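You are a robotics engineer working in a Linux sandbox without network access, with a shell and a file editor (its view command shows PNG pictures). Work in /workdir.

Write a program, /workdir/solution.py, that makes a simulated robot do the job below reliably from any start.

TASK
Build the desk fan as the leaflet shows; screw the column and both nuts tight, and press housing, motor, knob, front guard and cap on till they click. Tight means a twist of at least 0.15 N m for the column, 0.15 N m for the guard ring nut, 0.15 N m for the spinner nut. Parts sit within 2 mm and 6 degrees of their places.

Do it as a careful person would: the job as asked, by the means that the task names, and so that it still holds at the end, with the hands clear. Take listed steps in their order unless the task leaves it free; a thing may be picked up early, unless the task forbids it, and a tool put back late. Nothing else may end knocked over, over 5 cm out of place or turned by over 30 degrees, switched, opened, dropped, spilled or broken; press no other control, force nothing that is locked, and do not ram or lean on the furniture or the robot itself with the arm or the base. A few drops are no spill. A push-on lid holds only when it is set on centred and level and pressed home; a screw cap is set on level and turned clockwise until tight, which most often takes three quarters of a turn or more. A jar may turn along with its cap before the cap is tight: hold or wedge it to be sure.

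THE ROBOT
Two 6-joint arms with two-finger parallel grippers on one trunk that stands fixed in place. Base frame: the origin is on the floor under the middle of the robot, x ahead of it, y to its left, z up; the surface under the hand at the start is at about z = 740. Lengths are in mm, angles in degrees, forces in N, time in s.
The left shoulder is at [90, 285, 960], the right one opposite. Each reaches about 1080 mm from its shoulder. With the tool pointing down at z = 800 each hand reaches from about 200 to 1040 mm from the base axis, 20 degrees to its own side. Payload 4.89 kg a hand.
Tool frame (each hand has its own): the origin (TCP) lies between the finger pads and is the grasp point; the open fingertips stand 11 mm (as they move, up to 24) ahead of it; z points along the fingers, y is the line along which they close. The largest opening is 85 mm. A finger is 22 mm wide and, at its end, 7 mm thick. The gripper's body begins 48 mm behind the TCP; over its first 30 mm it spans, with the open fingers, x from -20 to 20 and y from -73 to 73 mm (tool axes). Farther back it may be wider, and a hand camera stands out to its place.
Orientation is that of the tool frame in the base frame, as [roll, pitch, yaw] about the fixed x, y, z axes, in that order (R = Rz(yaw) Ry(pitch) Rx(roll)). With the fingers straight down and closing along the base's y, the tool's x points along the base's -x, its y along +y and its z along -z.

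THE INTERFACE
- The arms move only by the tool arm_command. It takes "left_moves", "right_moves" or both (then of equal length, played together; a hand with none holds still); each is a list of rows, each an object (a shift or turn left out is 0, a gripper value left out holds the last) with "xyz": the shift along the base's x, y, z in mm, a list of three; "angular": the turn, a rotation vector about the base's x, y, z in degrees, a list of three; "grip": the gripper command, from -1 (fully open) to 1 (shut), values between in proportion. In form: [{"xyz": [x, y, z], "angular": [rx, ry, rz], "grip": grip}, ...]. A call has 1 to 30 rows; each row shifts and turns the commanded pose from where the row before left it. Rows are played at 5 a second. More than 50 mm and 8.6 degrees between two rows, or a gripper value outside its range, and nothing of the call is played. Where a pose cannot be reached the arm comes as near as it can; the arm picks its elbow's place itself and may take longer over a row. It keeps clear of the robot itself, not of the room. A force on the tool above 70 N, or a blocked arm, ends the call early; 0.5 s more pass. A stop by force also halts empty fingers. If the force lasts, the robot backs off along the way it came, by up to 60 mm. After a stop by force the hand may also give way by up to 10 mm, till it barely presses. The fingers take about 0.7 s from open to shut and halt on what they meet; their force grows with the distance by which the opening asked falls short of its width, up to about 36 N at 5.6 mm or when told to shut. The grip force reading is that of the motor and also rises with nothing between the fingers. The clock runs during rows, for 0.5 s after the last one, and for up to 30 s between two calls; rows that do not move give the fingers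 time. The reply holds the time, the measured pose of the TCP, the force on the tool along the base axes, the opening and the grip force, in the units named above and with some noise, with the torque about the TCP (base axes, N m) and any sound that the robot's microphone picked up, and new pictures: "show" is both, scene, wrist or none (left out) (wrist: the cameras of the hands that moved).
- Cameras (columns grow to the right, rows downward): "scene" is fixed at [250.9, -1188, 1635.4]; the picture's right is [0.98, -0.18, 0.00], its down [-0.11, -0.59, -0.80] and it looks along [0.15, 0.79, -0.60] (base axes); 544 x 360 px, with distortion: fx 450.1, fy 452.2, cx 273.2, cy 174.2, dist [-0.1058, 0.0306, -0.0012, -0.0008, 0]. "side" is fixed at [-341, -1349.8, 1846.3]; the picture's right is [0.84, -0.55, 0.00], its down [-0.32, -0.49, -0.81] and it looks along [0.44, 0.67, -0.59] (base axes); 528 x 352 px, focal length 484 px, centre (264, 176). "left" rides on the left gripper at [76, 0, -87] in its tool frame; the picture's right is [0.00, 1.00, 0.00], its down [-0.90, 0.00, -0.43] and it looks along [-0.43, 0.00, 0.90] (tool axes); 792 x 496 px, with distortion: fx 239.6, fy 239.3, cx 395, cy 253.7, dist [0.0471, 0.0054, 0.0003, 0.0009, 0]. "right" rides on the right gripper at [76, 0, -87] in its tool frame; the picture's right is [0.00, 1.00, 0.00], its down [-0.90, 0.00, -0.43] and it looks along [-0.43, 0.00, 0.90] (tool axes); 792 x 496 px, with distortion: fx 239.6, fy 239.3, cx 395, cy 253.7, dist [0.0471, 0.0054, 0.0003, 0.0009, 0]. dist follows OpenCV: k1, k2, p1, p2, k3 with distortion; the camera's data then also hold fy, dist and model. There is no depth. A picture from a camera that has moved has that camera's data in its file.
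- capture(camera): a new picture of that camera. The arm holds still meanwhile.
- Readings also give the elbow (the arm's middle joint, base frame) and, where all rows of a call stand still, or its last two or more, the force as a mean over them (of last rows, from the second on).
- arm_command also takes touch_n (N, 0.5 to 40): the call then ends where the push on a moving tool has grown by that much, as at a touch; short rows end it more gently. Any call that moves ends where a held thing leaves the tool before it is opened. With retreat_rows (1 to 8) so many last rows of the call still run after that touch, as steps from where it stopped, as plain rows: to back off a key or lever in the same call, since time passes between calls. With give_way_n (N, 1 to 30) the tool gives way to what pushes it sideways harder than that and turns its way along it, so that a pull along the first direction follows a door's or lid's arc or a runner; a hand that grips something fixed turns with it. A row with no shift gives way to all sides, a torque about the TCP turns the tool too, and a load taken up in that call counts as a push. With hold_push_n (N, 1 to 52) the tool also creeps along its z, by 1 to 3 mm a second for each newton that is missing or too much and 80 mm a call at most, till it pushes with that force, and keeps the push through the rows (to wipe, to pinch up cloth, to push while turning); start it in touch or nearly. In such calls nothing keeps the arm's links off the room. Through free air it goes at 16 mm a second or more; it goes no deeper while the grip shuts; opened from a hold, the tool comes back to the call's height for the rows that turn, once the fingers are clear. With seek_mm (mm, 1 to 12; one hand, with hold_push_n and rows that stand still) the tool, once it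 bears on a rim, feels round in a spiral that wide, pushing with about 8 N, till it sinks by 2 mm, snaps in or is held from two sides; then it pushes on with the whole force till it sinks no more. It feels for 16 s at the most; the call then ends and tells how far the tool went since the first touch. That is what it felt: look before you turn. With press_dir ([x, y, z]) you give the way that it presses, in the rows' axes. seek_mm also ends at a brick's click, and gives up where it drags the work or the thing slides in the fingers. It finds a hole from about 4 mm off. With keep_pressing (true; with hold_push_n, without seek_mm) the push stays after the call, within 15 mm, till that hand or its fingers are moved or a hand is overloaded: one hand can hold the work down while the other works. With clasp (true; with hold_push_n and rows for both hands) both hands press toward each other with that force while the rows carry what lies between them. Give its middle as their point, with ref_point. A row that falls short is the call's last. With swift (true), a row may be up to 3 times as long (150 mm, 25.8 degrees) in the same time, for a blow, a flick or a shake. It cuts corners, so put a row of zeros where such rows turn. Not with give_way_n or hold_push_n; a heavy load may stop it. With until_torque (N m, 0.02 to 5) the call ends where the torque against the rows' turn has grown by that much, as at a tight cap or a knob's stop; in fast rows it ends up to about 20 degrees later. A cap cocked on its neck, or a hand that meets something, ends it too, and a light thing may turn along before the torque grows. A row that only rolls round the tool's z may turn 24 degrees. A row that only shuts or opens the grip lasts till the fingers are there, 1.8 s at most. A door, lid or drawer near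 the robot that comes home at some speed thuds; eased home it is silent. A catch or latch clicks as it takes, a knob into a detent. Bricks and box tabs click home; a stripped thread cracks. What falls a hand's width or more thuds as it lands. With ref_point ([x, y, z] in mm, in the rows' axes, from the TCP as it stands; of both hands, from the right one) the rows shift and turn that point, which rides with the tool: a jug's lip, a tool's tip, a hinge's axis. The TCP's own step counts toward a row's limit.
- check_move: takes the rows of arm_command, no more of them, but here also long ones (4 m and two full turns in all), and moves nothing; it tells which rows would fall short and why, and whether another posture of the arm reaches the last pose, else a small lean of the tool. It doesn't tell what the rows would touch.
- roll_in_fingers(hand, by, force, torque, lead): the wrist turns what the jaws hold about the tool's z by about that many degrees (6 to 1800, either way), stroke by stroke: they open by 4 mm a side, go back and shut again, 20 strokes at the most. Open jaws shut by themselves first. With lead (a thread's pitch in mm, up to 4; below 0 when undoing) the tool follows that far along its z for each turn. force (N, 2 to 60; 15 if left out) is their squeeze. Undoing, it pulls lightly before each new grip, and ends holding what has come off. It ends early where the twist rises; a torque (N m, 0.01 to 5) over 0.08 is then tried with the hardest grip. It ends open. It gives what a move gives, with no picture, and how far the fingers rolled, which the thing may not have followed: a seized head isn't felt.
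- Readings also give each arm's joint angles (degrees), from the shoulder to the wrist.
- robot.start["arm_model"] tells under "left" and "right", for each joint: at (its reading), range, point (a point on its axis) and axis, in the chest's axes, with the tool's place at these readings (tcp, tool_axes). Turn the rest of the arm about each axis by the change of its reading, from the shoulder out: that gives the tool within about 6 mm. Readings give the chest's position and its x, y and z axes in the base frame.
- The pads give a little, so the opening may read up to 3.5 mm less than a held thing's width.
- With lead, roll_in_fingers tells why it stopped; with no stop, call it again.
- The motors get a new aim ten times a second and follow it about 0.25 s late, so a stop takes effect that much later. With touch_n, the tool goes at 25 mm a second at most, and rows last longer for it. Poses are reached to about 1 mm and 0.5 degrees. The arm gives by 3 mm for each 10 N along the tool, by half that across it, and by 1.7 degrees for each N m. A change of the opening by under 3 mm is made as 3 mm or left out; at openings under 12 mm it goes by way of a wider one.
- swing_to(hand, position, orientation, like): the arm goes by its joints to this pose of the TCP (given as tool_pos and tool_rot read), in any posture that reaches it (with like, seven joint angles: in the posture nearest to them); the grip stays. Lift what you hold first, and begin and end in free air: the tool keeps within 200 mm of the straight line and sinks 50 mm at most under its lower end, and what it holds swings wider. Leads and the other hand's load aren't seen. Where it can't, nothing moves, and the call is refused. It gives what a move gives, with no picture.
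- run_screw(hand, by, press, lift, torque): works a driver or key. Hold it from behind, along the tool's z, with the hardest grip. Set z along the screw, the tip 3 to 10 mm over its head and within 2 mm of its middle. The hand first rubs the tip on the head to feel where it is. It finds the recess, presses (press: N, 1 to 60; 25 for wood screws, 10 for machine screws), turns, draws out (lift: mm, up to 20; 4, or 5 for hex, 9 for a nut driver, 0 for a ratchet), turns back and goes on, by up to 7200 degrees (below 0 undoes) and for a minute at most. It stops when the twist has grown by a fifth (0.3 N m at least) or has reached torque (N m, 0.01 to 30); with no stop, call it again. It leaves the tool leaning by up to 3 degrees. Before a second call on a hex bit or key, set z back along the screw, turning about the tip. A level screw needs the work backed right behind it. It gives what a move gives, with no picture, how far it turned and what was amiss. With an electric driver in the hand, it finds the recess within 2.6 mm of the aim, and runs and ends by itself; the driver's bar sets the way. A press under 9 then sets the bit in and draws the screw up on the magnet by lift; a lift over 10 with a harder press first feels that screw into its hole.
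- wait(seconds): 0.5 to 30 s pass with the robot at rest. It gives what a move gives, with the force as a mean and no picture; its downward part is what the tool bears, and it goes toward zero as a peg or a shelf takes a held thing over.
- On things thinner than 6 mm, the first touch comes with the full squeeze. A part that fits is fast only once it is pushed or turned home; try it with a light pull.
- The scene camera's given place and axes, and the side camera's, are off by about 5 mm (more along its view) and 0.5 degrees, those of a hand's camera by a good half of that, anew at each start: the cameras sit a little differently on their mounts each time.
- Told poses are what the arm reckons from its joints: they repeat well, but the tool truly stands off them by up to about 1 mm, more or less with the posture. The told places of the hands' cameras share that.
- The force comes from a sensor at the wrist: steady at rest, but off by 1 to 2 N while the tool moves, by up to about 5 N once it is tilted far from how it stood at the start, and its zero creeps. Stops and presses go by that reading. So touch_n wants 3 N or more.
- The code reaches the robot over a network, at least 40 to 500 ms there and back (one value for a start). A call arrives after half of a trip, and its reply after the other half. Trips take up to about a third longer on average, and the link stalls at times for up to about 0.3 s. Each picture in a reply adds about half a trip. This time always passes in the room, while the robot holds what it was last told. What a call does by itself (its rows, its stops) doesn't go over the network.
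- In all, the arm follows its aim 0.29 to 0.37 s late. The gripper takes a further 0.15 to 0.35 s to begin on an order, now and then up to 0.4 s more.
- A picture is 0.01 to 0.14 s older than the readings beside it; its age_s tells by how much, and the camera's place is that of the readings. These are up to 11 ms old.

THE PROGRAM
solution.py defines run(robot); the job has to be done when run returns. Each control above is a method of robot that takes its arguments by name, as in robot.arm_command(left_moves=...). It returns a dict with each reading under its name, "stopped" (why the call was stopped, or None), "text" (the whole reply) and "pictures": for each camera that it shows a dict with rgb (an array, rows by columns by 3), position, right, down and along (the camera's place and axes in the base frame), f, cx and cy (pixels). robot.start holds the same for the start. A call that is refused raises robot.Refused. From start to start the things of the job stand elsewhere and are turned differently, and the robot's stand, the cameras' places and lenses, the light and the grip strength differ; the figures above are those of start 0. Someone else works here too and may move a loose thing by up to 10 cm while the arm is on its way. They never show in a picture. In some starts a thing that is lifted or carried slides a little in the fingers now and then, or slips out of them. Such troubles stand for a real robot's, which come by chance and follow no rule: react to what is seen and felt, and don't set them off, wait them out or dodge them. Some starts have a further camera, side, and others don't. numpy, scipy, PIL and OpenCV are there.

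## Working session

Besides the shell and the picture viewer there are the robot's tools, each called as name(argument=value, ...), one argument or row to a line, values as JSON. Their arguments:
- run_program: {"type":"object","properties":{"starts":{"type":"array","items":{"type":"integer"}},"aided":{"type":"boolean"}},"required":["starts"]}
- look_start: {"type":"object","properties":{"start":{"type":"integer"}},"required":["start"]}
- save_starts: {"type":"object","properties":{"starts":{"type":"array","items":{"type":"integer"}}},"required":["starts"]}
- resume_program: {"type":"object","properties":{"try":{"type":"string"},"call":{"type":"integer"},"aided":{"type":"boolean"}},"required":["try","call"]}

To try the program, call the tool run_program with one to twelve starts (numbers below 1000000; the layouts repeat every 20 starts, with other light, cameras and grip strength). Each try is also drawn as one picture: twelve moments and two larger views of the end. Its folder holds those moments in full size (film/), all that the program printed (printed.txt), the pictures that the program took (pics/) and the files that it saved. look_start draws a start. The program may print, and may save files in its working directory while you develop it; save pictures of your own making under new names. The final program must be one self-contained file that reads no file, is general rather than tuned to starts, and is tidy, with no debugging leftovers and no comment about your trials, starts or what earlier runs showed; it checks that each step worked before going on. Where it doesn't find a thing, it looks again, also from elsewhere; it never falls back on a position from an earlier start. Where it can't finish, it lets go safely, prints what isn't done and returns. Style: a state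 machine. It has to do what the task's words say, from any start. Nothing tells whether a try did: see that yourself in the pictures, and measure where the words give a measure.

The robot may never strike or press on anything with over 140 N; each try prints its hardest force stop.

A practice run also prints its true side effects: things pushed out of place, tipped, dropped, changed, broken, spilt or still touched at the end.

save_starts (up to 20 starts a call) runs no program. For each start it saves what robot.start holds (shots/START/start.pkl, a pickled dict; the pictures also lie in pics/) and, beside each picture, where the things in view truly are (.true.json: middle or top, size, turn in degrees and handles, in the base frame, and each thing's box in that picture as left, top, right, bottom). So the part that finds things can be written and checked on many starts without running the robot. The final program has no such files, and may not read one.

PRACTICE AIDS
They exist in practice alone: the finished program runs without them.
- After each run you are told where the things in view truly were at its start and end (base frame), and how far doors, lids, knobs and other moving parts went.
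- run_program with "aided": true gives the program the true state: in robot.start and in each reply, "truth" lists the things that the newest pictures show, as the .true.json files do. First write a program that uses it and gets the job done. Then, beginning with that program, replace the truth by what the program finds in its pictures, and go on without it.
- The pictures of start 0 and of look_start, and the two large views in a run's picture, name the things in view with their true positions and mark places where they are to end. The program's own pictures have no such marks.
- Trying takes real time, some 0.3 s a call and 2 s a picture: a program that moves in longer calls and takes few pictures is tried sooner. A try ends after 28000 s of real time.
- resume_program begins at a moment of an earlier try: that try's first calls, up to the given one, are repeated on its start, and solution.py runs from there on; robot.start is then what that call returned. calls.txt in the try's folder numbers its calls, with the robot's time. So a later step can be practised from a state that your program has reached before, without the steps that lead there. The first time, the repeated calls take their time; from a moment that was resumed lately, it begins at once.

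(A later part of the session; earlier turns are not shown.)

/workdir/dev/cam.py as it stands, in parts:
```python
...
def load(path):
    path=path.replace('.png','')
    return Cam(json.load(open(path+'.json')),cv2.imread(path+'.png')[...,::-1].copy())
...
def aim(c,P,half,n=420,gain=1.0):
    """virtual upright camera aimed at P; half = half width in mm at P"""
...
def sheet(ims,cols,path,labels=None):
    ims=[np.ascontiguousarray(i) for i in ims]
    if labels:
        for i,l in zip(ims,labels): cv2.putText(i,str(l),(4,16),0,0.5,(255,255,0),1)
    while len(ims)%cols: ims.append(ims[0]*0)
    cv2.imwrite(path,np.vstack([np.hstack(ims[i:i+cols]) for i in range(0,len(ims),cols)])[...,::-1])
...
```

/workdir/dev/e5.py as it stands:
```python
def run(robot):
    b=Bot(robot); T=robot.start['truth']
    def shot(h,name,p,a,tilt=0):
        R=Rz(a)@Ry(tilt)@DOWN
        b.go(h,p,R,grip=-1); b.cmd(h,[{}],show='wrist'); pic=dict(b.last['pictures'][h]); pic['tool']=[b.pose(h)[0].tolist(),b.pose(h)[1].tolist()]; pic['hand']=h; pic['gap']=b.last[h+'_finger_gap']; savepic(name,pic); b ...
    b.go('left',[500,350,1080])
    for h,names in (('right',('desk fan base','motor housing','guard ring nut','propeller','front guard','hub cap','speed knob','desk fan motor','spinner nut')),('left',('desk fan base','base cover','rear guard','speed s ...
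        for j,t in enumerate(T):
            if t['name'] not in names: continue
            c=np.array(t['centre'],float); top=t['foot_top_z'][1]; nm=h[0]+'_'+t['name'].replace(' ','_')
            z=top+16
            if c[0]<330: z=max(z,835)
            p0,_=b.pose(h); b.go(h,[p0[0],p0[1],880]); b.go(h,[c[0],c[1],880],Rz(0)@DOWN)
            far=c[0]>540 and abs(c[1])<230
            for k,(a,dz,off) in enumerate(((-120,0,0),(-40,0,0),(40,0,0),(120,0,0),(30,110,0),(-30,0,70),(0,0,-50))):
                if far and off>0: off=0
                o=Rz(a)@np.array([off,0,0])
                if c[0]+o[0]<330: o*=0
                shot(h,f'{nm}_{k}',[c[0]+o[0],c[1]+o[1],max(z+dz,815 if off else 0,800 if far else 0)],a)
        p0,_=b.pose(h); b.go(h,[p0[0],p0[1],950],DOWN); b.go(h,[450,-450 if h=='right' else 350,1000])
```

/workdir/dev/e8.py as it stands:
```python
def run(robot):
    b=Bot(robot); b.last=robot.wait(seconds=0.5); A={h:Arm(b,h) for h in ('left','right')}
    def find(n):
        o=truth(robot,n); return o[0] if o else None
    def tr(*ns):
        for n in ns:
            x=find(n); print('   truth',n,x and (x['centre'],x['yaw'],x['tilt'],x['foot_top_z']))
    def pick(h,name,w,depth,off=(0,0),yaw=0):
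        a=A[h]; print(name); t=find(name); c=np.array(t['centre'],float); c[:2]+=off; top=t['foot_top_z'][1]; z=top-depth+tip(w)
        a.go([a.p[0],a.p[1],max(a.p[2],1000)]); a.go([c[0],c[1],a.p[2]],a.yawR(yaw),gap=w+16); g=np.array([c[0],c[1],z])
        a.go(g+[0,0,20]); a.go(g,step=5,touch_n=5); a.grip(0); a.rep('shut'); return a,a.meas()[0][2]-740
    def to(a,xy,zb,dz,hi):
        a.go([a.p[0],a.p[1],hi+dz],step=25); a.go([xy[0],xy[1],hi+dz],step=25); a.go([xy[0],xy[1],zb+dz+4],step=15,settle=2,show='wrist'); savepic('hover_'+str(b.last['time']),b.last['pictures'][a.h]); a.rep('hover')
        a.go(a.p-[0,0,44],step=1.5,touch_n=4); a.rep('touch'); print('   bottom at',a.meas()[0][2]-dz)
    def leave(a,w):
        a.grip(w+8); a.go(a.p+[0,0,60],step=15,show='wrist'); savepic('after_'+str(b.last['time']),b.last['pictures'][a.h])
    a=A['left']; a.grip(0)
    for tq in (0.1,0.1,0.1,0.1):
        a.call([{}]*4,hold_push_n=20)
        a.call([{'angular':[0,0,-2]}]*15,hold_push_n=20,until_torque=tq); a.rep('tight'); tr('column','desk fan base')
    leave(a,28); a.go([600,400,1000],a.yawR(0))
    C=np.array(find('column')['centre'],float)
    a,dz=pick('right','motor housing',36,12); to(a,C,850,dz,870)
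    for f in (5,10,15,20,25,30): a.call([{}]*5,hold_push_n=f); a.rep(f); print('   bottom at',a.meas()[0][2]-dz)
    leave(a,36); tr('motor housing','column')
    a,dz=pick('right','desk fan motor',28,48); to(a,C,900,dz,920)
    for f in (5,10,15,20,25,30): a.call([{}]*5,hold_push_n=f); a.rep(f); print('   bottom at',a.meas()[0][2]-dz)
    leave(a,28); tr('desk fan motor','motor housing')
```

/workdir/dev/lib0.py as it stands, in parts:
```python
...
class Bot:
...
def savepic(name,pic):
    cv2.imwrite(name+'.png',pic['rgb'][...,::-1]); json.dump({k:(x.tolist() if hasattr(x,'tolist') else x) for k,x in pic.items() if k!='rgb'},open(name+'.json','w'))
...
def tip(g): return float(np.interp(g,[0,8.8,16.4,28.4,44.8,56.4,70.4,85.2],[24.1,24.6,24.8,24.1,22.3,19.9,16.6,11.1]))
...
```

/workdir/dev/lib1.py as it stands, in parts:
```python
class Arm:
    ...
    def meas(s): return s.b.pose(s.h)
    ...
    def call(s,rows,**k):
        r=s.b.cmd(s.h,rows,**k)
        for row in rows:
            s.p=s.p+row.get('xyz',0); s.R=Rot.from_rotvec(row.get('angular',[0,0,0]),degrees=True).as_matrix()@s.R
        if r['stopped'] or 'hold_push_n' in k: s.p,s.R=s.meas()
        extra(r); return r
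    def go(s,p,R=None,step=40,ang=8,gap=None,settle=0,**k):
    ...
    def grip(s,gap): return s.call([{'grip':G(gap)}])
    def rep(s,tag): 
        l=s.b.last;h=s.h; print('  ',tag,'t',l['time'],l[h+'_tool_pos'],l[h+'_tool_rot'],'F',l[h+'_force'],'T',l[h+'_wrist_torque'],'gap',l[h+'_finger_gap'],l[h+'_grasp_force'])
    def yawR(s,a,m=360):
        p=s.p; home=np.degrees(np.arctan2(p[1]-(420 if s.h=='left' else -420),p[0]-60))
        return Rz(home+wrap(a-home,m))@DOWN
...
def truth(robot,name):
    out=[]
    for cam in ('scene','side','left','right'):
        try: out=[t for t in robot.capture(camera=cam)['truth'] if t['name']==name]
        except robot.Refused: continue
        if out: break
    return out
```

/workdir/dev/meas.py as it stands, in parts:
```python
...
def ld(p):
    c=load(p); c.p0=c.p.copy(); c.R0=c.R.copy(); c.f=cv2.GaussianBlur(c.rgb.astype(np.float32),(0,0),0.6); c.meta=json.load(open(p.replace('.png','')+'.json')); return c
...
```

View /workdir/runs/009_start12/film.png

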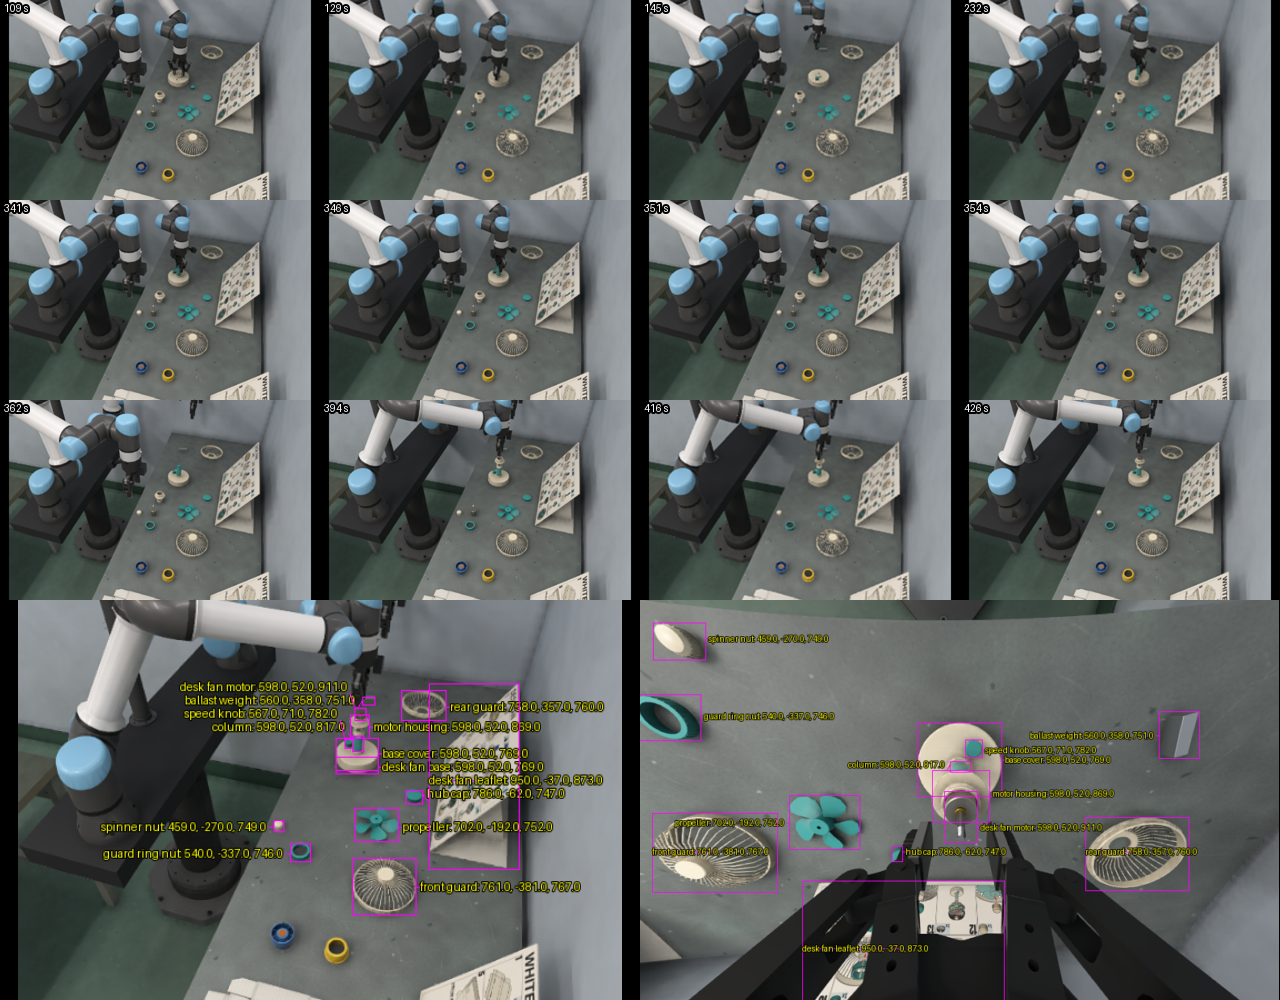

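```bash
cd /workdir; ls runs/003_start0/*.png | xargs -n1 basename | tr '\n' ' '; ls runs/005_start0/*.png | xargs -n1 basename | tr '\n' ' '; ls pics; cat > /tmp/v.py <<'E'
import sys,glob; sys.path.insert(0,'dev')
from cam import *
T={t['name']:t for f in glob.glob('shots/0/pics/*.true.json') for t in json.load(open(f))['things']}
ims=[];L=[]
for n,half in (('rear guard',85),('front guard',85),('propeller',65),('desk fan motor',50),('spinner nut',25),('hub cap',30),('guard ring nut',35),('motor housing',45)):
    fs=sorted(glob.glob('runs/003_start0/*'+n.replace(' ','_')+'*.png'))
    for f in fs[:3:2]:
        c=load(f); ims.append(aim(c,T[n]['centre'],half,340)); L.append(n)
sheet(ims,4,'pics/parts.png',L)
E
python3 /tmp/v.py
```

```text
ballast_weight1_0.png ballast_weight1_1.png ballast_weight1_2.png ballast_weight2_0.png ballast_weight2_1.png ballast_weight2_2.png base_cover5_0.png base_cover5_1.png base_cover5_2.png battery_pack3_0.png battery_pack3_1.png battery_pack3_2.png column8_0.png column8_1.png column8_2.png desk_fan_base0_0.png desk_fan_base0_1.png desk_fan_base0_2.png desk_fan_motor11_0.png desk_fan_motor11_1.png desk_fan_motor11_2.png film.png front_guard14_0.png front_guard14_1.png front_guard14_2.png guard_ring_nut12_0.png guard_ring_nut12_1.png guard_ring_nut12_2.png hub_cap15_0.png hub_cap15_1.png hub_cap15_2.png leaf0.png leaf1.png leaf2.png leaf3.png leaf4.png motor_housing10_0.png motor_housing10_1.png motor_housing10_2.png propeller7_0.png propeller7_1.png propeller7_2.png rear_guard6_0.png rear_guard6_1.png rear_guard6_2.png speed_knob9_0.png speed_knob9_1.png speed_knob9_2.png speed_switch4_0.png speed_switch4_1.png speed_switch4_2.png spinner_nut13_0.png spinner_nut13_1.png spinner_nut13_2.png base_cover_own.png base_cover_s0.png base_cover_s1.png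 base_cover_s2.png base_cover_u.png film.png front_guard_own.png front_guard_s0.png front_guard_s1.png front_guard_s2.png front_guard_u.png guard_ring_nut_own.png guard_ring_nut_s0.png guard_ring_nut_s1.png guard_ring_nut_s2.png guard_ring_nut_u.png hub_cap_own.png hub_cap_s0.png hub_cap_s1.png hub_cap_s2.png hub_cap_u.png motor_housing_own.png motor_housing_s0.png motor_housing_s1.png motor_housing_s2.png motor_housing_u.png propeller_own.png propeller_s0.png propeller_s1.png propeller_s2.png propeller_u.png speed_knob_own.png speed_knob_s0.png speed_knob_s1.png speed_knob_s2.png speed_knob_u.png spinner_nut_own.png spinner_nut_s0.png spinner_nut_s1.png spinner_nut_s2.png spinner_nut_u.png 
```

View /workdir/pics/parts.png

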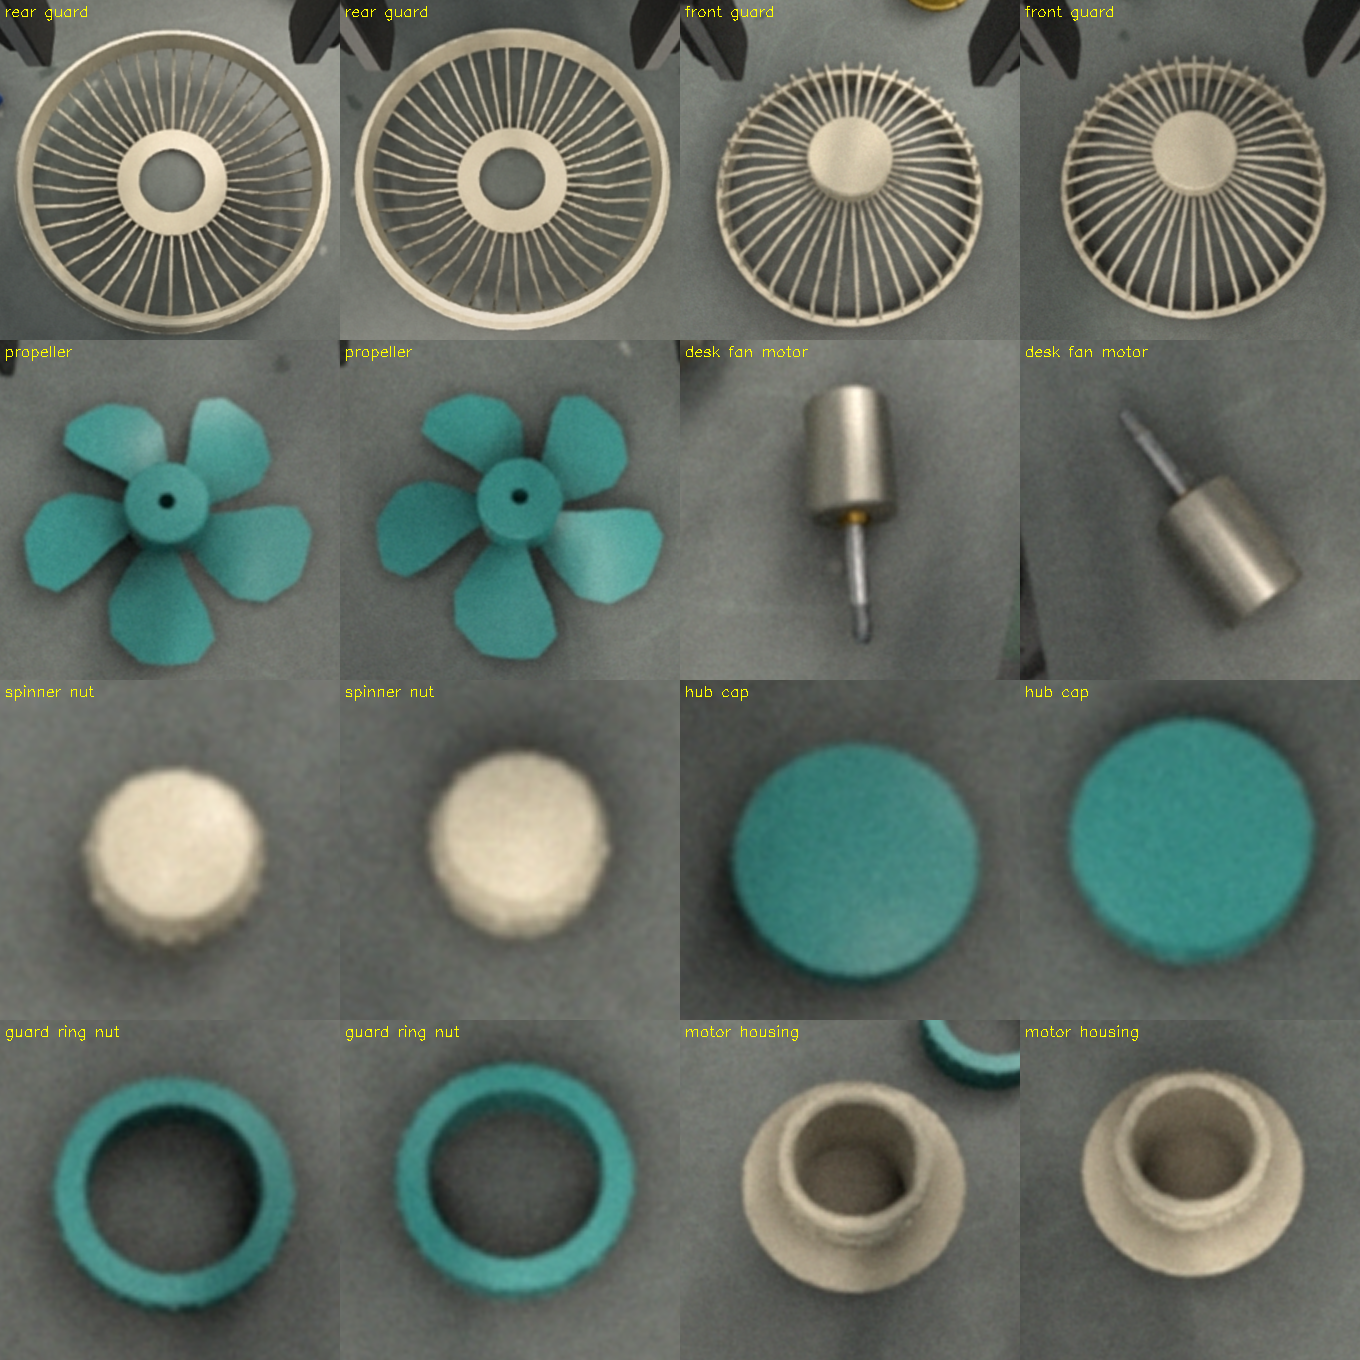

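```bash
cd /workdir; cat > dev/lib2.py <<'E'
def setup(robot):
    global b,A,RB
    RB=robot; b=Bot(robot); b.last=robot.wait(seconds=0.5); A={h:Arm(b,h) for h in ('left','right')}
def find(n):
    o=truth(RB,n); return o[0] if o else None
def tr(*ns):
    for n in ns:
        x=find(n); print('   truth',n,x and (x['centre'],x['yaw'],x['tilt'],x['foot_top_z']))
def exact(a,p):
    for i in range(3):
        e=np.array(p)-a.meas()[0]
        if np.linalg.norm(e)<0.35: break
        a.call([{'xyz':e.tolist()},{}]); 
    a.p=np.array(p,float)
def pick(h,name,w,depth,off=(0,0),yaw=0,open_=16):
    a=A[h]; print(name); t=find(name); c=np.array(t['centre'],float); c[:2]+=off; top=t['foot_top_z'][1]; z=top-depth+tip(w)
    a.go([a.p[0],a.p[1],max(a.p[2],1020)]); a.go([c[0],c[1],a.p[2]],a.yawR(yaw),gap=w+open_); g=np.array([c[0],c[1],z])
    a.go(g+[0,0,20]); a.go(g,step=5,touch_n=5); a.grip(0); a.rep('shut'); return a,a.meas()[0][2]-t['foot_top_z'][0]
def to(a,xy,zb,dz,hi,name=None,down=44):
    a.go([a.p[0],a.p[1],hi+dz],step=25); a.go([xy[0],xy[1],hi+dz],step=25); a.go([xy[0],xy[1],zb+dz+4],step=15,settle=2); exact(a,a.p)
    a.call([{}],show='wrist'); savepic('hover_'+str(b.last['time']),b.last['pictures'][a.h]); a.rep('hover')
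    if name: tr(name)
    a.go(a.p-[0,0,down],step=1.5,touch_n=4); a.rep('touch'); print('   bottom at',round(a.meas()[0][2]-dz,1))
def unload(a):
    for i in range(5):
        f=b.last[a.h+'_force'][2]
        if f<1.5: break
        a.call([{'xyz':[0,0,f/3.2]},{},{}])
    a.p,a.R=a.meas()
def press(a,dz,fs=(5,10,15,20,25,30)):
    for f in fs:
        a.call([{}]*5,hold_push_n=f); l=b.last; print('   ',f,l[a.h+'_force'],l[a.h+'_wrist_torque'],'bottom',round(a.meas()[0][2]-dz,1))
    unload(a)
def leave(a,w,up=60):
    a.grip(w+8); a.p,a.R=a.meas(); a.go(a.p+[0,0,up],step=15,show='wrist'); savepic('after_'+str(b.last['time']),b.last['pictures'][a.h]); a.p,a.R=a.meas()
E
cat > dev/e10.py <<'E'
def run(robot):
    setup(robot); C=np.array([597.5,52.])
    a,dz=pick('right','desk fan motor',28,47); press(a,dz); leave(a,28); tr('desk fan motor','motor housing'); a.go([550,-300,1050],a.yawR(0))
    a,dz=pick('left','rear guard',4,9,off=(0,70.5),open_=16); tr('rear guard')
    a.go(a.p+[0,0,50],step=10,settle=2); a.rep('lifted'); tr('rear guard')
    t=find('rear guard'); off=a.meas()[0][:2]-t['centre'][:2]; print(off)
    to(a,C+off,915,dz,960,'rear guard'); tr('rear guard','desk fan base'); press(a,dz,(4,)); leave(a,8); tr('rear guard','desk fan base'); a.go([600,400,1050],a.yawR(0))
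    a,dz=pick('right','guard ring nut',49,10); to(a,C,912,dz,960,'guard ring nut'); tr('guard ring nut','rear guard')
    for i in range(3):
        a.call([{'angular':[0,0,-12]}]*4,hold_push_n=8); a.rep('turn'); tr('guard ring nut')
E
cat dev/lib0.py dev/lib1.py dev/lib2.py dev/e10.py > solution.py
```

```text
(no output)
```

resume_program(
  try="009_start12",
  call=165,
  aided=true,
)

```text
start 12: the program ran to its end; ended at 524 s after 75 calls; force stops 0; side effects: df nut is still touched; picture: runs/011_start12/film.png
truly, at the start (base frame, mm): desk fan base middle [598.0, 48.0, 769.0], turned -3.0 degrees; ballast weight middle [570.0, 209.0, 751.0], turned 95.0 degrees; ballast weight middle [517.0, 308.0, 751.0], turned -73.0 degrees; battery pack middle [621.0, 343.0, 751.0], turned -75.0 degrees; speed switch middle [494.0, 79.0, 759.0], turned 150.0 degrees; base cover middle [762.0, 143.0, 755.0], turned -168.0 degrees; rear guard middle [758.0, 357.0, 760.0], turned -103.0 degrees; propeller middle [702.0, -192.0, 752.0], turned 138.0 degrees; column middle [513.0, 376.0, 773.0], turned -111.0 degrees; speed knob middle [693.0, -1.0, 747.0], turned -102.0 degrees; motor housing middle [538.0, -150.0, 770.0], turned 95.0 degrees; desk fan motor middle [534.0, -255.0, 778.0], turned -109.0 degrees; guard ring nut middle [540.0, -337.0, 746.0], turned -74.0 degrees; spinner nut middle [459.0, -270.0, 749.0], turned -99.0 degrees; front guard middle [761.0, -381.0, 767.0], turned -107.0 degrees; hub cap middle [786.0, -62.0, 747.0], turned 60.0 degrees
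truly, at the end (base frame, mm): desk fan base middle [597.0, 52.0, 769.0], turned -121.0 degrees; ballast weight middle [560.0, 358.0, 751.0], turned -75.0 degrees; base cover middle [597.0, 52.0, 769.0], turned -121.0 degrees; rear guard middle [598.0, 53.0, 904.0], turned -102.0 degrees; propeller middle [702.0, -192.0, 752.0], turned 138.0 degrees; column middle [597.0, 52.0, 817.0], turned 115.0 degrees; speed knob middle [566.0, 71.0, 782.0], turned 139.0 degrees; motor housing middle [597.0, 52.0, 869.0], turned 95.0 degrees; desk fan motor middle [597.0, 52.0, 910.0], turned -107.0 degrees; guard ring nut middle [597.0, 52.0, 899.0], turned 141.0 degrees; spinner nut middle [459.0, -270.0, 749.0], turned -99.0 degrees; front guard middle [761.0, -381.0, 767.0], turned -107.0 degrees; hub cap middle [786.0, -62.0, 747.0], turned 60.0 degrees; desk fan leaflet middle [950.0, -37.0, 873.0], turned -90.0 degrees
truly, parts that move: white spares box left front ear turns from 90 (shut) to 0 (open) degrees: -0 at the start, -0 to -0 on the way, -0 at the end; white spares box left side turns from 90 (shut) to 0 (open) degrees: 0 at the start, 0 to 0 on the way, 0 at the end
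179.8] F [0.1, 0.6, -1.0] T [-0.05, 0.05, 0.01] gap 6.5 31.2
   truth rear guard ([759.0, 356.0, 761.0], -102.0, 1, [740.0, 782.0])
   lifted t 465.3 [757.7, 427.2, 844.9] [179.9, -0.1, 179.8] F [0.1, -0.6, -1.1] T [0.12, 0.04, -0.01] gap 6.5 30.9
   truth rear guard ([759.0, 356.0, 810.0], -102.0, 1, [789.0, 832.0])
[-1.3 71.2]
   hover t 477.1 [596.2, 122.8, 973.9] [179.9, -0.1, 179.8] F [-0.3, 0.1, -0.8] T [0.02, -0.01, 0.0] gap 6.5 30.7
   truth rear guard ([597.0, 52.0, 940.0], -102.0, 1, [918.0, 962.0])
      >> stopped in row 28 (left hand): the force on the tool changed by as much as was asked; the commanded pose now lies on the row's line, as far along as the tool got
   touch t 483.4 [596.8, 123.7, 937.8] [179.8, 0.0, 179.8] F [-0.1, 2.9, 1.4] T [-0.09, 0.02, -0.02] gap 3.1 27.0
   bottom at 882.6
   truth rear guard ([598.0, 53.0, 906.0], -102.0, 5, [878.0, 934.0])
   truth desk fan base ([598.0, 52.0, 769.0], -121.0, 0, [740.0, 798.0])
    4 [-1.0, 4.2, 4.2] [-0.04, -0.02, -0.03] bottom 881.9
   truth rear guard ([598.0, 51.0, 904.0], -101.0, 0, [884.0, 924.0])
   truth desk fan base ([598.0, 52.0, 769.0], -121.0, 0, [740.0, 798.0])
guard ring nut
   shut t 503.1 [540.1, -336.4, 763.7] [-179.8, -0.1, -179.8] F [-0.8, -0.8, 0.7] T [0.11, -0.12, 0.0] gap 47.3 32.1
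   hover t 515.4 [596.7, 52.1, 939.3] [-179.8, -0.1, -179.8] F [-0.5, -0.1, 0.7] T [0.02, -0.07, -0.01] gap 47.3 31.6
   truth guard ring nut ([597.0, 52.0, 922.0], -74.0, 0, [916.0, 929.0])
      >> stopped in row 16 (right hand): the force on the tool changed by as much as was asked; the commanded pose now lies on the row's line, as far along as the tool got
   touch t 519.3 [597.7, 52.7, 919.7] [-179.9, -0.1, -179.8] F [-0.5, -0.2, 0.7] T [0.04, -0.06, -0.01] gap 47.3 31.9
   bottom at 896.0
   truth guard ring nut ([598.0, 52.0, 904.0], -74.0, 0, [897.0, 911.0])
   truth rear guard ([598.0, 53.0, 904.0], -102.0, 0, [884.0, 924.0])
   turn t 521.1 [597.3, 52.4, 916.6] [-179.9, -0.2, 131.9] F [-2.3, 0.4, 9.1] T [0.02, 0.02, 0.03] gap 47.3 31.7
   truth guard ring nut ([597.0, 52.0, 899.0], -123.0, 0, [893.0, 906.0])
   turn t 522.7 [597.3, 52.5, 916.4] [-179.8, -0.2, 84.0] F [-2.0, -1.7, 7.3] T [0.05, -0.05, 0.01] gap 47.3 31.7
   truth guard ring nut ([597.0, 52.0, 899.0], -171.0, 0, [892.0, 905.0])
   turn t 524.3 [597.1, 52.5, 916.1] [-179.7, -0.2, 35.9] F [-1.0, -0.9, 7.6] T [0.02, -0.02, 0.02] gap 47.3 31.9
   truth guard ring nut ([597.0, 52.0, 899.0], 141.0, 0, [892.0, 905.0])
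```

```bash
cd /workdir; cat runs/011_start12/printed.txt | cut -c1-200 | head -32; tail -1 runs/011_start12/calls.txt
```

```text
desk fan motor
   shut t 434.4 [598.3, 52.0, 926.4] [180.0, -0.1, -179.7] F [-0.4, -0.1, 1.3] T [0.03, -0.06, 0.01] gap 27.5 32.3
    5 [-0.5, -0.1, 5.0] [-0.04, -0.01, 0.0] bottom 872.9
    10 [-1.6, -0.9, 11.0] [-0.06, 0.01, 0.0] bottom 872.7
    15 [-2.2, -0.9, 15.0] [-0.08, -0.01, 0.01] bottom 872.7
      >> heard: snap
    20 [-3.1, -1.6, 19.1] [-0.13, 0.02, 0.0] bottom 871.6
    25 [-4.1, -2.8, 24.9] [-0.12, 0.05, 0.0] bottom 871.5
    30 [-2.0, -2.7, 26.2] [-0.04, 0.07, -0.05] bottom 869.3
   truth desk fan motor ([598.0, 52.0, 910.0], -107.0, 0, [872.0, 948.0])
   truth motor housing ([598.0, 52.0, 869.0], 96.0, 0, [839.0, 899.0])
rear guard
   shut t 463.1 [757.9, 426.9, 795.2] [179.9, -0.1, 179.8] F [0.1, 0.6, -1.0] T [-0.05, 0.05, 0.01] gap 6.5 31.2
   truth rear guard ([759.0, 356.0, 761.0], -102.0, 1, [740.0, 782.0])
   lifted t 465.3 [757.7, 427.2, 844.9] [179.9, -0.1, 179.8] F [0.1, -0.6, -1.1] T [0.12, 0.04, -0.01] gap 6.5 30.9
   truth rear guard ([759.0, 356.0, 810.0], -102.0, 1, [789.0, 832.0])
[-1.3 71.2]
   hover t 477.1 [596.2, 122.8, 973.9] [179.9, -0.1, 179.8] F [-0.3, 0.1, -0.8] T [0.02, -0.01, 0.0] gap 6.5 30.7
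   truth rear guard ([597.0, 52.0, 940.0], -102.0, 1, [918.0, 962.0])
      >> stopped in row 28 (left hand): the force on the tool changed by as much as was asked; the commanded pose now lies on the row's line, as far along as the tool got
   touch t 483.4 [596.8, 123.7, 937.8] [179.8, 0.0, 179.8] F [-0.1, 2.9, 1.4] T [-0.09, 0.02, -0.02] gap 3.1 27.0
   bottom at 882.6
   truth rear guard ([598.0, 53.0, 906.0], -102.0, 5, [878.0, 934.0])
   truth desk fan base ([598.0, 52.0, 769.0], -121.0, 0, [740.0, 798.0])
    4 [-1.0, 4.2, 4.2] [-0.04, -0.02, -0.03] bottom 881.9
   truth rear guard ([598.0, 51.0, 904.0], -101.0, 0, [884.0, 924.0])
   truth desk fan base ([598.0, 52.0, 769.0], -121.0, 0, [740.0, 798.0])
guard ring nut
   shut t 503.1 [540.1, -336.4, 763.7] [-179.8, -0.1, -179.8] F [-0.8, -0.8, 0.7] T [0.11, -0.12, 0.0] gap 47.3 32.1
   hover t 515.4 [596.7, 52.1, 939.3] [-179.8, -0.1, -179.8] F [-0.5, -0.1, 0.7] T [0.02, -0.07, -0.01] gap 47.3 31.6
   truth guard ring nut ([597.0, 52.0, 922.0], -74.0, 0, [916.0, 929.0])
      >> stopped in row 16 (right hand): the force on the tool changed by as much as was asked; the commanded pose now lies on the row's line, as far along as the tool got
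240 524.4 s capture
```

```bash
cd /workdir; cat >> dev/lib2.py <<'E'
def yaws(*ns):
    T={}
    for cam in ('scene','side'):
        for t in RB.capture(camera=cam)['truth']: T[t['name']]=t
    print('   yaws',[(n[-6:],T[n]['yaw'],T[n]['foot_top_z'][0]) for n in ns if n in T])
def screw(a,w,names,sgn=-1,push=8,strokes=6):
    for k in range(strokes):
        r=a.call([{'angular':[0,0,sgn*12]}]*15,hold_push_n=push,until_torque=0.15); a.rep('turn'); yaws(*names)
        if r['stopped']: return True
        unload(a); a.grip(w+10); a.call([{'angular':[0,0,-sgn*20]}]*9); a.grip(0)
def tighten(a,names,sgn=-1,push=12,n=6):
    for i in range(n):
        a.call([{'angular':[0,0,sgn*1.5]}]*2+[{}]*3,hold_push_n=push); l=b.last; print('   ',l[a.h+'_tool_pos'],l[a.h+'_tool_rot'],l[a.h+'_force'],l[a.h+'_wrist_torque']); yaws(*names)
E
cat > dev/e11.py <<'E'
def run(robot):
    setup(robot); C=np.array([597.5,52.]); a=A['right']
    N=('guard ring nut','rear guard','motor housing','column','desk fan base')
    print(b.last['text'][-900:] if 'truth' not in b.last['text'] else '')
    unload(a); a.grip(59); a.call([{'angular':[0,0,20]}]*12); a.grip(0)
    screw(a,49,N); tighten(a,N)
    unload(a); leave(a,49,90); yaws(*N)
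E
cat dev/lib0.py dev/lib1.py dev/lib2.py dev/e11.py > solution.py
```

```text
(no output)
```

resume_program(
  try="011_start12",
  call=240,
  aided=true,
)

```text
start 12: the program ran to its end; ended at 617 s after 74 calls; force stops 0; side effects: none; picture: runs/012_start12/film.png
truly, at the start (base frame, mm): desk fan base middle [598.0, 48.0, 769.0], turned -3.0 degrees; ballast weight middle [570.0, 209.0, 751.0], turned 95.0 degrees; ballast weight middle [517.0, 308.0, 751.0], turned -73.0 degrees; battery pack middle [621.0, 343.0, 751.0], turned -75.0 degrees; speed switch middle [494.0, 79.0, 759.0], turned 150.0 degrees; base cover middle [762.0, 143.0, 755.0], turned -168.0 degrees; rear guard middle [758.0, 357.0, 760.0], turned -103.0 degrees; propeller middle [702.0, -192.0, 752.0], turned 138.0 degrees; column middle [513.0, 376.0, 773.0], turned -111.0 degrees; speed knob middle [693.0, -1.0, 747.0], turned -102.0 degrees; motor housing middle [538.0, -150.0, 770.0], turned 95.0 degrees; desk fan motor middle [534.0, -255.0, 778.0], turned -109.0 degrees; guard ring nut middle [540.0, -337.0, 746.0], turned -74.0 degrees; spinner nut middle [459.0, -270.0, 749.0], turned -99.0 degrees; front guard middle [761.0, -381.0, 767.0], turned -107.0 degrees; hub cap middle [786.0, -62.0, 747.0], turned 60.0 degrees
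truly, at the end (base frame, mm): desk fan base middle [598.0, 52.0, 769.0], turned -119.0 degrees; ballast weight middle [560.0, 358.0, 751.0], turned -75.0 degrees; base cover middle [598.0, 52.0, 769.0], turned -119.0 degrees; rear guard middle [599.0, 53.0, 904.0], turned -109.0 degrees; propeller middle [702.0, -192.0, 752.0], turned 138.0 degrees; column middle [598.0, 52.0, 817.0], turned 108.0 degrees; speed knob middle [567.0, 69.0, 782.0], turned 142.0 degrees; motor housing middle [598.0, 52.0, 869.0], turned 88.0 degrees; desk fan motor middle [598.0, 52.0, 910.0], turned -114.0 degrees; guard ring nut middle [598.0, 52.0, 893.0], turned -115.0 degrees; spinner nut middle [459.0, -270.0, 749.0], turned -99.0 degrees; front guard middle [761.0, -381.0, 767.0], turned -107.0 degrees; hub cap middle [786.0, -62.0, 747.0], turned 60.0 degrees; desk fan leaflet middle [950.0, -37.0, 873.0], turned -90.0 degrees
truly, parts that move: white spares box left front ear turns from 90 (shut) to 0 (open) degrees: -0 at the start, -0 to -0 on the way, -0 at the end
', -39.0, 889.0), (' guard', -102.0, 884.0), ('ousing', 95.0, 839.0), ('column', 115.0, 784.0), ('n base', -121.0, 740.0)]
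   turn t 576.5 [597.8, 52.6, 912.6] [-180.0, -0.3, 96.3] F [-1.8, 1.2, 8.2] T [0.08, -0.25, 0.02] gap 47.3 31.0
   yaws [('ng nut', 141.0, 888.0), (' guard', -102.0, 884.0), ('ousing', 95.0, 839.0), ('column', 115.0, 784.0), ('n base', -121.0, 740.0)]
   turn t 589.0 [597.4, 52.4, 911.7] [-179.9, -0.3, 96.4] F [-1.6, 0.6, 8.9] T [0.07, 0.03, 0.02] gap 47.3 31.7
   yaws [('ng nut', -39.0, 887.0), (' guard', -102.0, 884.0), ('ousing', 95.0, 839.0), ('column', 115.0, 784.0), ('n base', -121.0, 740.0)]
      >> stopped in row 7 (right hand): the torque grew by the amount asked; the commanded pose is now the measured one
   turn t 598.1 [597.2, 52.1, 910.5] [-179.8, -0.1, -143.0] F [0.0, -0.3, 0.8] T [0.03, 0.01, -0.13] gap 47.3 31.4
   yaws [('ng nut', -98.0, 887.0), (' guard', -98.0, 884.0), ('ousing', 99.0, 839.0), ('column', 119.0, 784.0), ('n base', -112.0, 740.0)]
    [597.2, 52.2, 910.4] [-179.8, -0.1, -144.6] [-1.8, -1.9, 12.7] [-0.05, 0.15, 0.34]
   yaws [('ng nut', -100.0, 887.0), (' guard', -99.0, 884.0), ('ousing', 99.0, 839.0), ('column', 118.0, 784.0), ('n base', -113.0, 740.0)]
    [597.3, 52.3, 910.4] [-179.8, -0.1, -147.2] [-1.8, -2.3, 10.3] [0.05, 0.06, 0.39]
   yaws [('ng nut', -102.0, 887.0), (' guard', -100.0, 884.0), ('ousing', 98.0, 839.0), ('column', 117.0, 784.0), ('n base', -113.0, 740.0)]
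    [597.3, 52.8, 910.4] [-179.8, 0.0, -150.4] [-2.8, -2.5, 12.9] [0.04, -0.03, 0.4]
   yaws [('ng nut', -105.0, 887.0), (' guard', -102.0, 884.0), ('ousing', 96.0, 839.0), ('column', 115.0, 784.0), ('n base', -114.0, 740.0)]
    [597.8, 52.8, 910.4] [-179.8, 0.2, -153.1] [-1.9, -2.1, 10.8] [0.02, 0.01, 0.43]
   yaws [('ng nut', -108.0, 887.0), (' guard', -104.0, 884.0), ('ousing', 94.0, 839.0), ('column', 113.0, 784.0), ('n base', -115.0, 740.0)]
    [597.8, 52.7, 910.3] [-179.9, 0.1, -156.3] [-0.1, 1.1, 12.0] [0.03, -0.11, 0.48]
   yaws [('ng nut', -111.0, 887.0), (' guard', -106.0, 884.0), ('ousing', 91.0, 839.0), ('column', 111.0, 784.0), ('n base', -116.0, 740.0)]
    [598.0, 53.3, 910.3] [-179.9, 0.2, -159.2] [-0.5, 0.5, 12.1] [0.1, -0.16, 0.43]
   yaws [('ng nut', -114.0, 887.0), (' guard', -109.0, 884.0), ('ousing', 89.0, 839.0), ('column', 108.0, 784.0), ('n base', -118.0, 740.0)]
   yaws [('ng nut', -115.0, 887.0), (' guard', -109.0, 884.0), ('ousing', 88.0, 839.0), ('column', 108.0, 784.0), ('n base', -119.0, 740.0)]
```

```bash
cd /workdir; cat runs/012_start12/printed.txt | cut -c1-200 | head -32; tail -1 runs/012_start12/calls.txt
```

```text
time: 525.5
left_tool_pos: [600.0, 400.0, 1050.1]
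left_tool_rot: [-179.8, 0.0, -179.7]
left_force: [0.1, 0.0, -0.2]
left_mean force: [0.0, 0.0, -0.16]
left_wrist_torque: [0.0, 0.03, -0.04]
left_finger_gap: 16.0
left_grasp_force: 0.1
left_joint angles: [-12.3, 5.7, 0.0, 97.7, 103.4, 89.8, -12.0]
left_elbow: [103.1, 421.7, 1383.0]
right_tool_pos: [597.1, 52.4, 915.7]
right_tool_rot: [-179.7, -0.2, 35.9]
right_force: [-1.2, -0.9, 8.1]
right_mean force: [-1.12, -0.92, 7.66]
right_wrist_torque: [0.02, -0.06, 0.02]
right_finger_gap: 47.3
right_grasp_force: 31.8
right_joint angles: [30.4, 34.5, 0.0, 78.4, 113.1, 89.7, 174.6]
right_elbow: [264.2, -291.9, 1309.9]
chest position: [-0.2, -0.2, 960.0]
chest axes: [[1.0, 0.0, 0.0001], [0.0, 1.0, 0.0], [-0.0001, 0.0, 1.0]]
   turn t 538.1 [597.4, 53.2, 915.0] [-179.8, -0.2, 96.2] F [-1.7, 0.9, 7.6] T [-0.04, 0.1, 0.02] gap 47.3 31.5
   yaws [('ng nut', -39.0, 891.0), (' guard', -102.0, 884.0), ('ousing', 95.0, 839.0), ('column', 115.0, 784.0), ('n base', -121.0, 740.0)]
   turn t 551.7 [597.5, 52.4, 914.5] [-179.8, -0.1, 96.2] F [-2.5, -2.6, 8.7] T [0.1, 0.01, 0.01] gap 47.3 31.1
   yaws [('ng nut', 141.0, 890.0), (' guard', -102.0, 884.0), ('ousing', 95.0, 839.0), ('column', 115.0, 784.0), ('n base', -121.0, 740.0)]
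   turn t 564.2 [597.6, 52.4, 913.4] [180.0, -0.1, 96.2] F [-1.6, -0.9, 7.2] T [0.01, -0.08, 0.03] gap 47.3 31.3
   yaws [('ng nut', -39.0, 889.0), (' guard', -102.0, 884.0), ('ousing', 95.0, 839.0), ('column', 115.0, 784.0), ('n base', -121.0, 740.0)]
   turn t 576.5 [597.8, 52.6, 912.6] [-180.0, -0.3, 96.3] F [-1.8, 1.2, 8.2] T [0.08, -0.25, 0.02] gap 47.3 31.0
   yaws [('ng nut', 141.0, 888.0), (' guard', -102.0, 884.0), ('ousing', 95.0, 839.0), ('column', 115.0, 784.0), ('n base', -121.0, 740.0)]
   turn t 589.0 [597.4, 52.4, 911.7] [-179.9, -0.3, 96.4] F [-1.6, 0.6, 8.9] T [0.07, 0.03, 0.02] gap 47.3 31.7
   yaws [('ng nut', -39.0, 887.0), (' guard', -102.0, 884.0), ('ousing', 95.0, 839.0), ('column', 115.0, 784.0), ('n base', -121.0, 740.0)]
      >> stopped in row 7 (right hand): the torque grew by the amount asked; the commanded pose is now the measured one
314 617.3 s capture
```

```bash
cd /workdir; cat > dev/e12.py <<'E'
def run(robot):
    setup(robot); C=np.array([597.8,52.2]); a=A['right']
    N=('spinner nut','propeller','desk fan motor','column','desk fan base')
    t=find('propeller'); print(t)
    a.go([a.p[0],a.p[1],1020]); a.go([702,-192,1020],a.yawR(0)); a.go([702,-192,800],settle=2,show='wrist'); savepic('prop',b.last['pictures']['right'])
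    a,dz=pick('right','propeller',32,7); a.go(a.p+[0,0,20],settle=2,show='wrist'); savepic('prophold',b.last['pictures']['right']); tr('propeller'); a.rep('up')
E
cat dev/lib0.py dev/lib1.py dev/lib2.py dev/e12.py > solution.py; cat > /tmp/v.py <<'E'
import sys,glob; sys.path.insert(0,'dev')
from cam import *
import cv2
im=cv2.imread('runs/003_start0/leaf1.png'); print(im.shape)
E
ls /workdir/pics /tmp/*.png 2>/dev/null | head -50
```

```text
/tmp/a.png
/tmp/b.png
/tmp/leaf.png
/tmp/leaf1.png
/tmp/leaf2.png
/tmp/leaf3.png
/tmp/ov0.png
/tmp/ov18.png
/tmp/ov9.png
/tmp/p1.png
/tmp/p2.png
/tmp/p3.png

/workdir/pics:
parts.png
```

resume_program(
  try="012_start12",
  call=314,
  aided=true,
)

```text
start 12: the program ran to its end; ended at 635 s after 13 calls; force stops 0; side effects: df blade is still touched; picture: runs/013_start12/film.png
truly, at the start (base frame, mm): desk fan base middle [598.0, 48.0, 769.0], turned -3.0 degrees; ballast weight middle [570.0, 209.0, 751.0], turned 95.0 degrees; ballast weight middle [517.0, 308.0, 751.0], turned -73.0 degrees; battery pack middle [621.0, 343.0, 751.0], turned -75.0 degrees; speed switch middle [494.0, 79.0, 759.0], turned 150.0 degrees; base cover middle [762.0, 143.0, 755.0], turned -168.0 degrees; rear guard middle [758.0, 357.0, 760.0], turned -103.0 degrees; propeller middle [702.0, -192.0, 752.0], turned 138.0 degrees; column middle [513.0, 376.0, 773.0], turned -111.0 degrees; speed knob middle [693.0, -1.0, 747.0], turned -102.0 degrees; motor housing middle [538.0, -150.0, 770.0], turned 95.0 degrees; desk fan motor middle [534.0, -255.0, 778.0], turned -109.0 degrees; guard ring nut middle [540.0, -337.0, 746.0], turned -74.0 degrees; spinner nut middle [459.0, -270.0, 749.0], turned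 -99.0 degrees; front guard middle [761.0, -381.0, 767.0], turned -107.0 degrees; hub cap middle [786.0, -62.0, 747.0], turned 60.0 degrees
truly, at the end (base frame, mm): desk fan base middle [598.0, 52.0, 769.0], turned -119.0 degrees; ballast weight middle [560.0, 358.0, 751.0], turned -75.0 degrees; base cover middle [598.0, 52.0, 769.0], turned -119.0 degrees; rear guard middle [599.0, 53.0, 904.0], turned -109.0 degrees; propeller middle [702.0, -193.0, 771.0], turned 138.0 degrees; column middle [598.0, 52.0, 817.0], turned 108.0 degrees; speed knob middle [567.0, 69.0, 782.0], turned 142.0 degrees; motor housing middle [598.0, 52.0, 869.0], turned 88.0 degrees; desk fan motor middle [598.0, 52.0, 910.0], turned -114.0 degrees; guard ring nut middle [598.0, 52.0, 893.0], turned -115.0 degrees; spinner nut middle [459.0, -270.0, 749.0], turned -99.0 degrees; front guard middle [761.0, -381.0, 767.0], turned -107.0 degrees; hub cap middle [786.0, -62.0, 747.0], turned 60.0 degrees; desk fan leaflet middle [950.0, -37.0, 873.0], turned -90.0 degrees; yellow duct middle [695.0, -575.0, 753.0], turned -90.0 degrees; blue motor middle [575.0, -575.0, 754.0], turned -90.0 degrees
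{'name': 'propeller', 'centre': [702.0, -192.0, 752.0], 'size': [114.0, 112.0, 24.0], 'yaw': 138.0, 'tilt': 0, 'foot_top_z': [740.0, 764.0]}
propeller
   shut t 633.0 [701.7, -192.3, 781.7] [179.9, 0.0, -179.7] F [-1.1, -0.6, 3.6] T [0.08, -0.1, 0.0] gap 32.0 32.1
   truth propeller ([702.0, -193.0, 771.0], 138.0, 0, [759.0, 783.0])
   up t 634.4 [701.4, -192.3, 801.4] [179.9, 0.0, -179.7] F [-0.8, -0.5, 0.7] T [0.08, -0.12, -0.02] gap 32.0 31.9
```

```bash
cd /workdir; cat > /tmp/v.py <<'E'
import sys,glob; sys.path.insert(0,'dev')
from meas import *
m=json.load(open('/tmp/mount0.json'))
c=ld('runs/013_start12/prophold.png'); im=cv2.resize(c.rgb[100:400,245:545],None,fx=2.2,fy=2.2,interpolation=cv2.INTER_CUBIC)
c2=ld('runs/011_start12/hover_477.1.png'); im2=cv2.resize(c2.rgb[50:350,95:495],(880,660),interpolation=cv2.INTER_CUBIC)
cv2.imwrite('pics/a.png',np.hstack([im,im2])[...,::-1])
E
python3 /tmp/v.py
```

```text
(no output)
```

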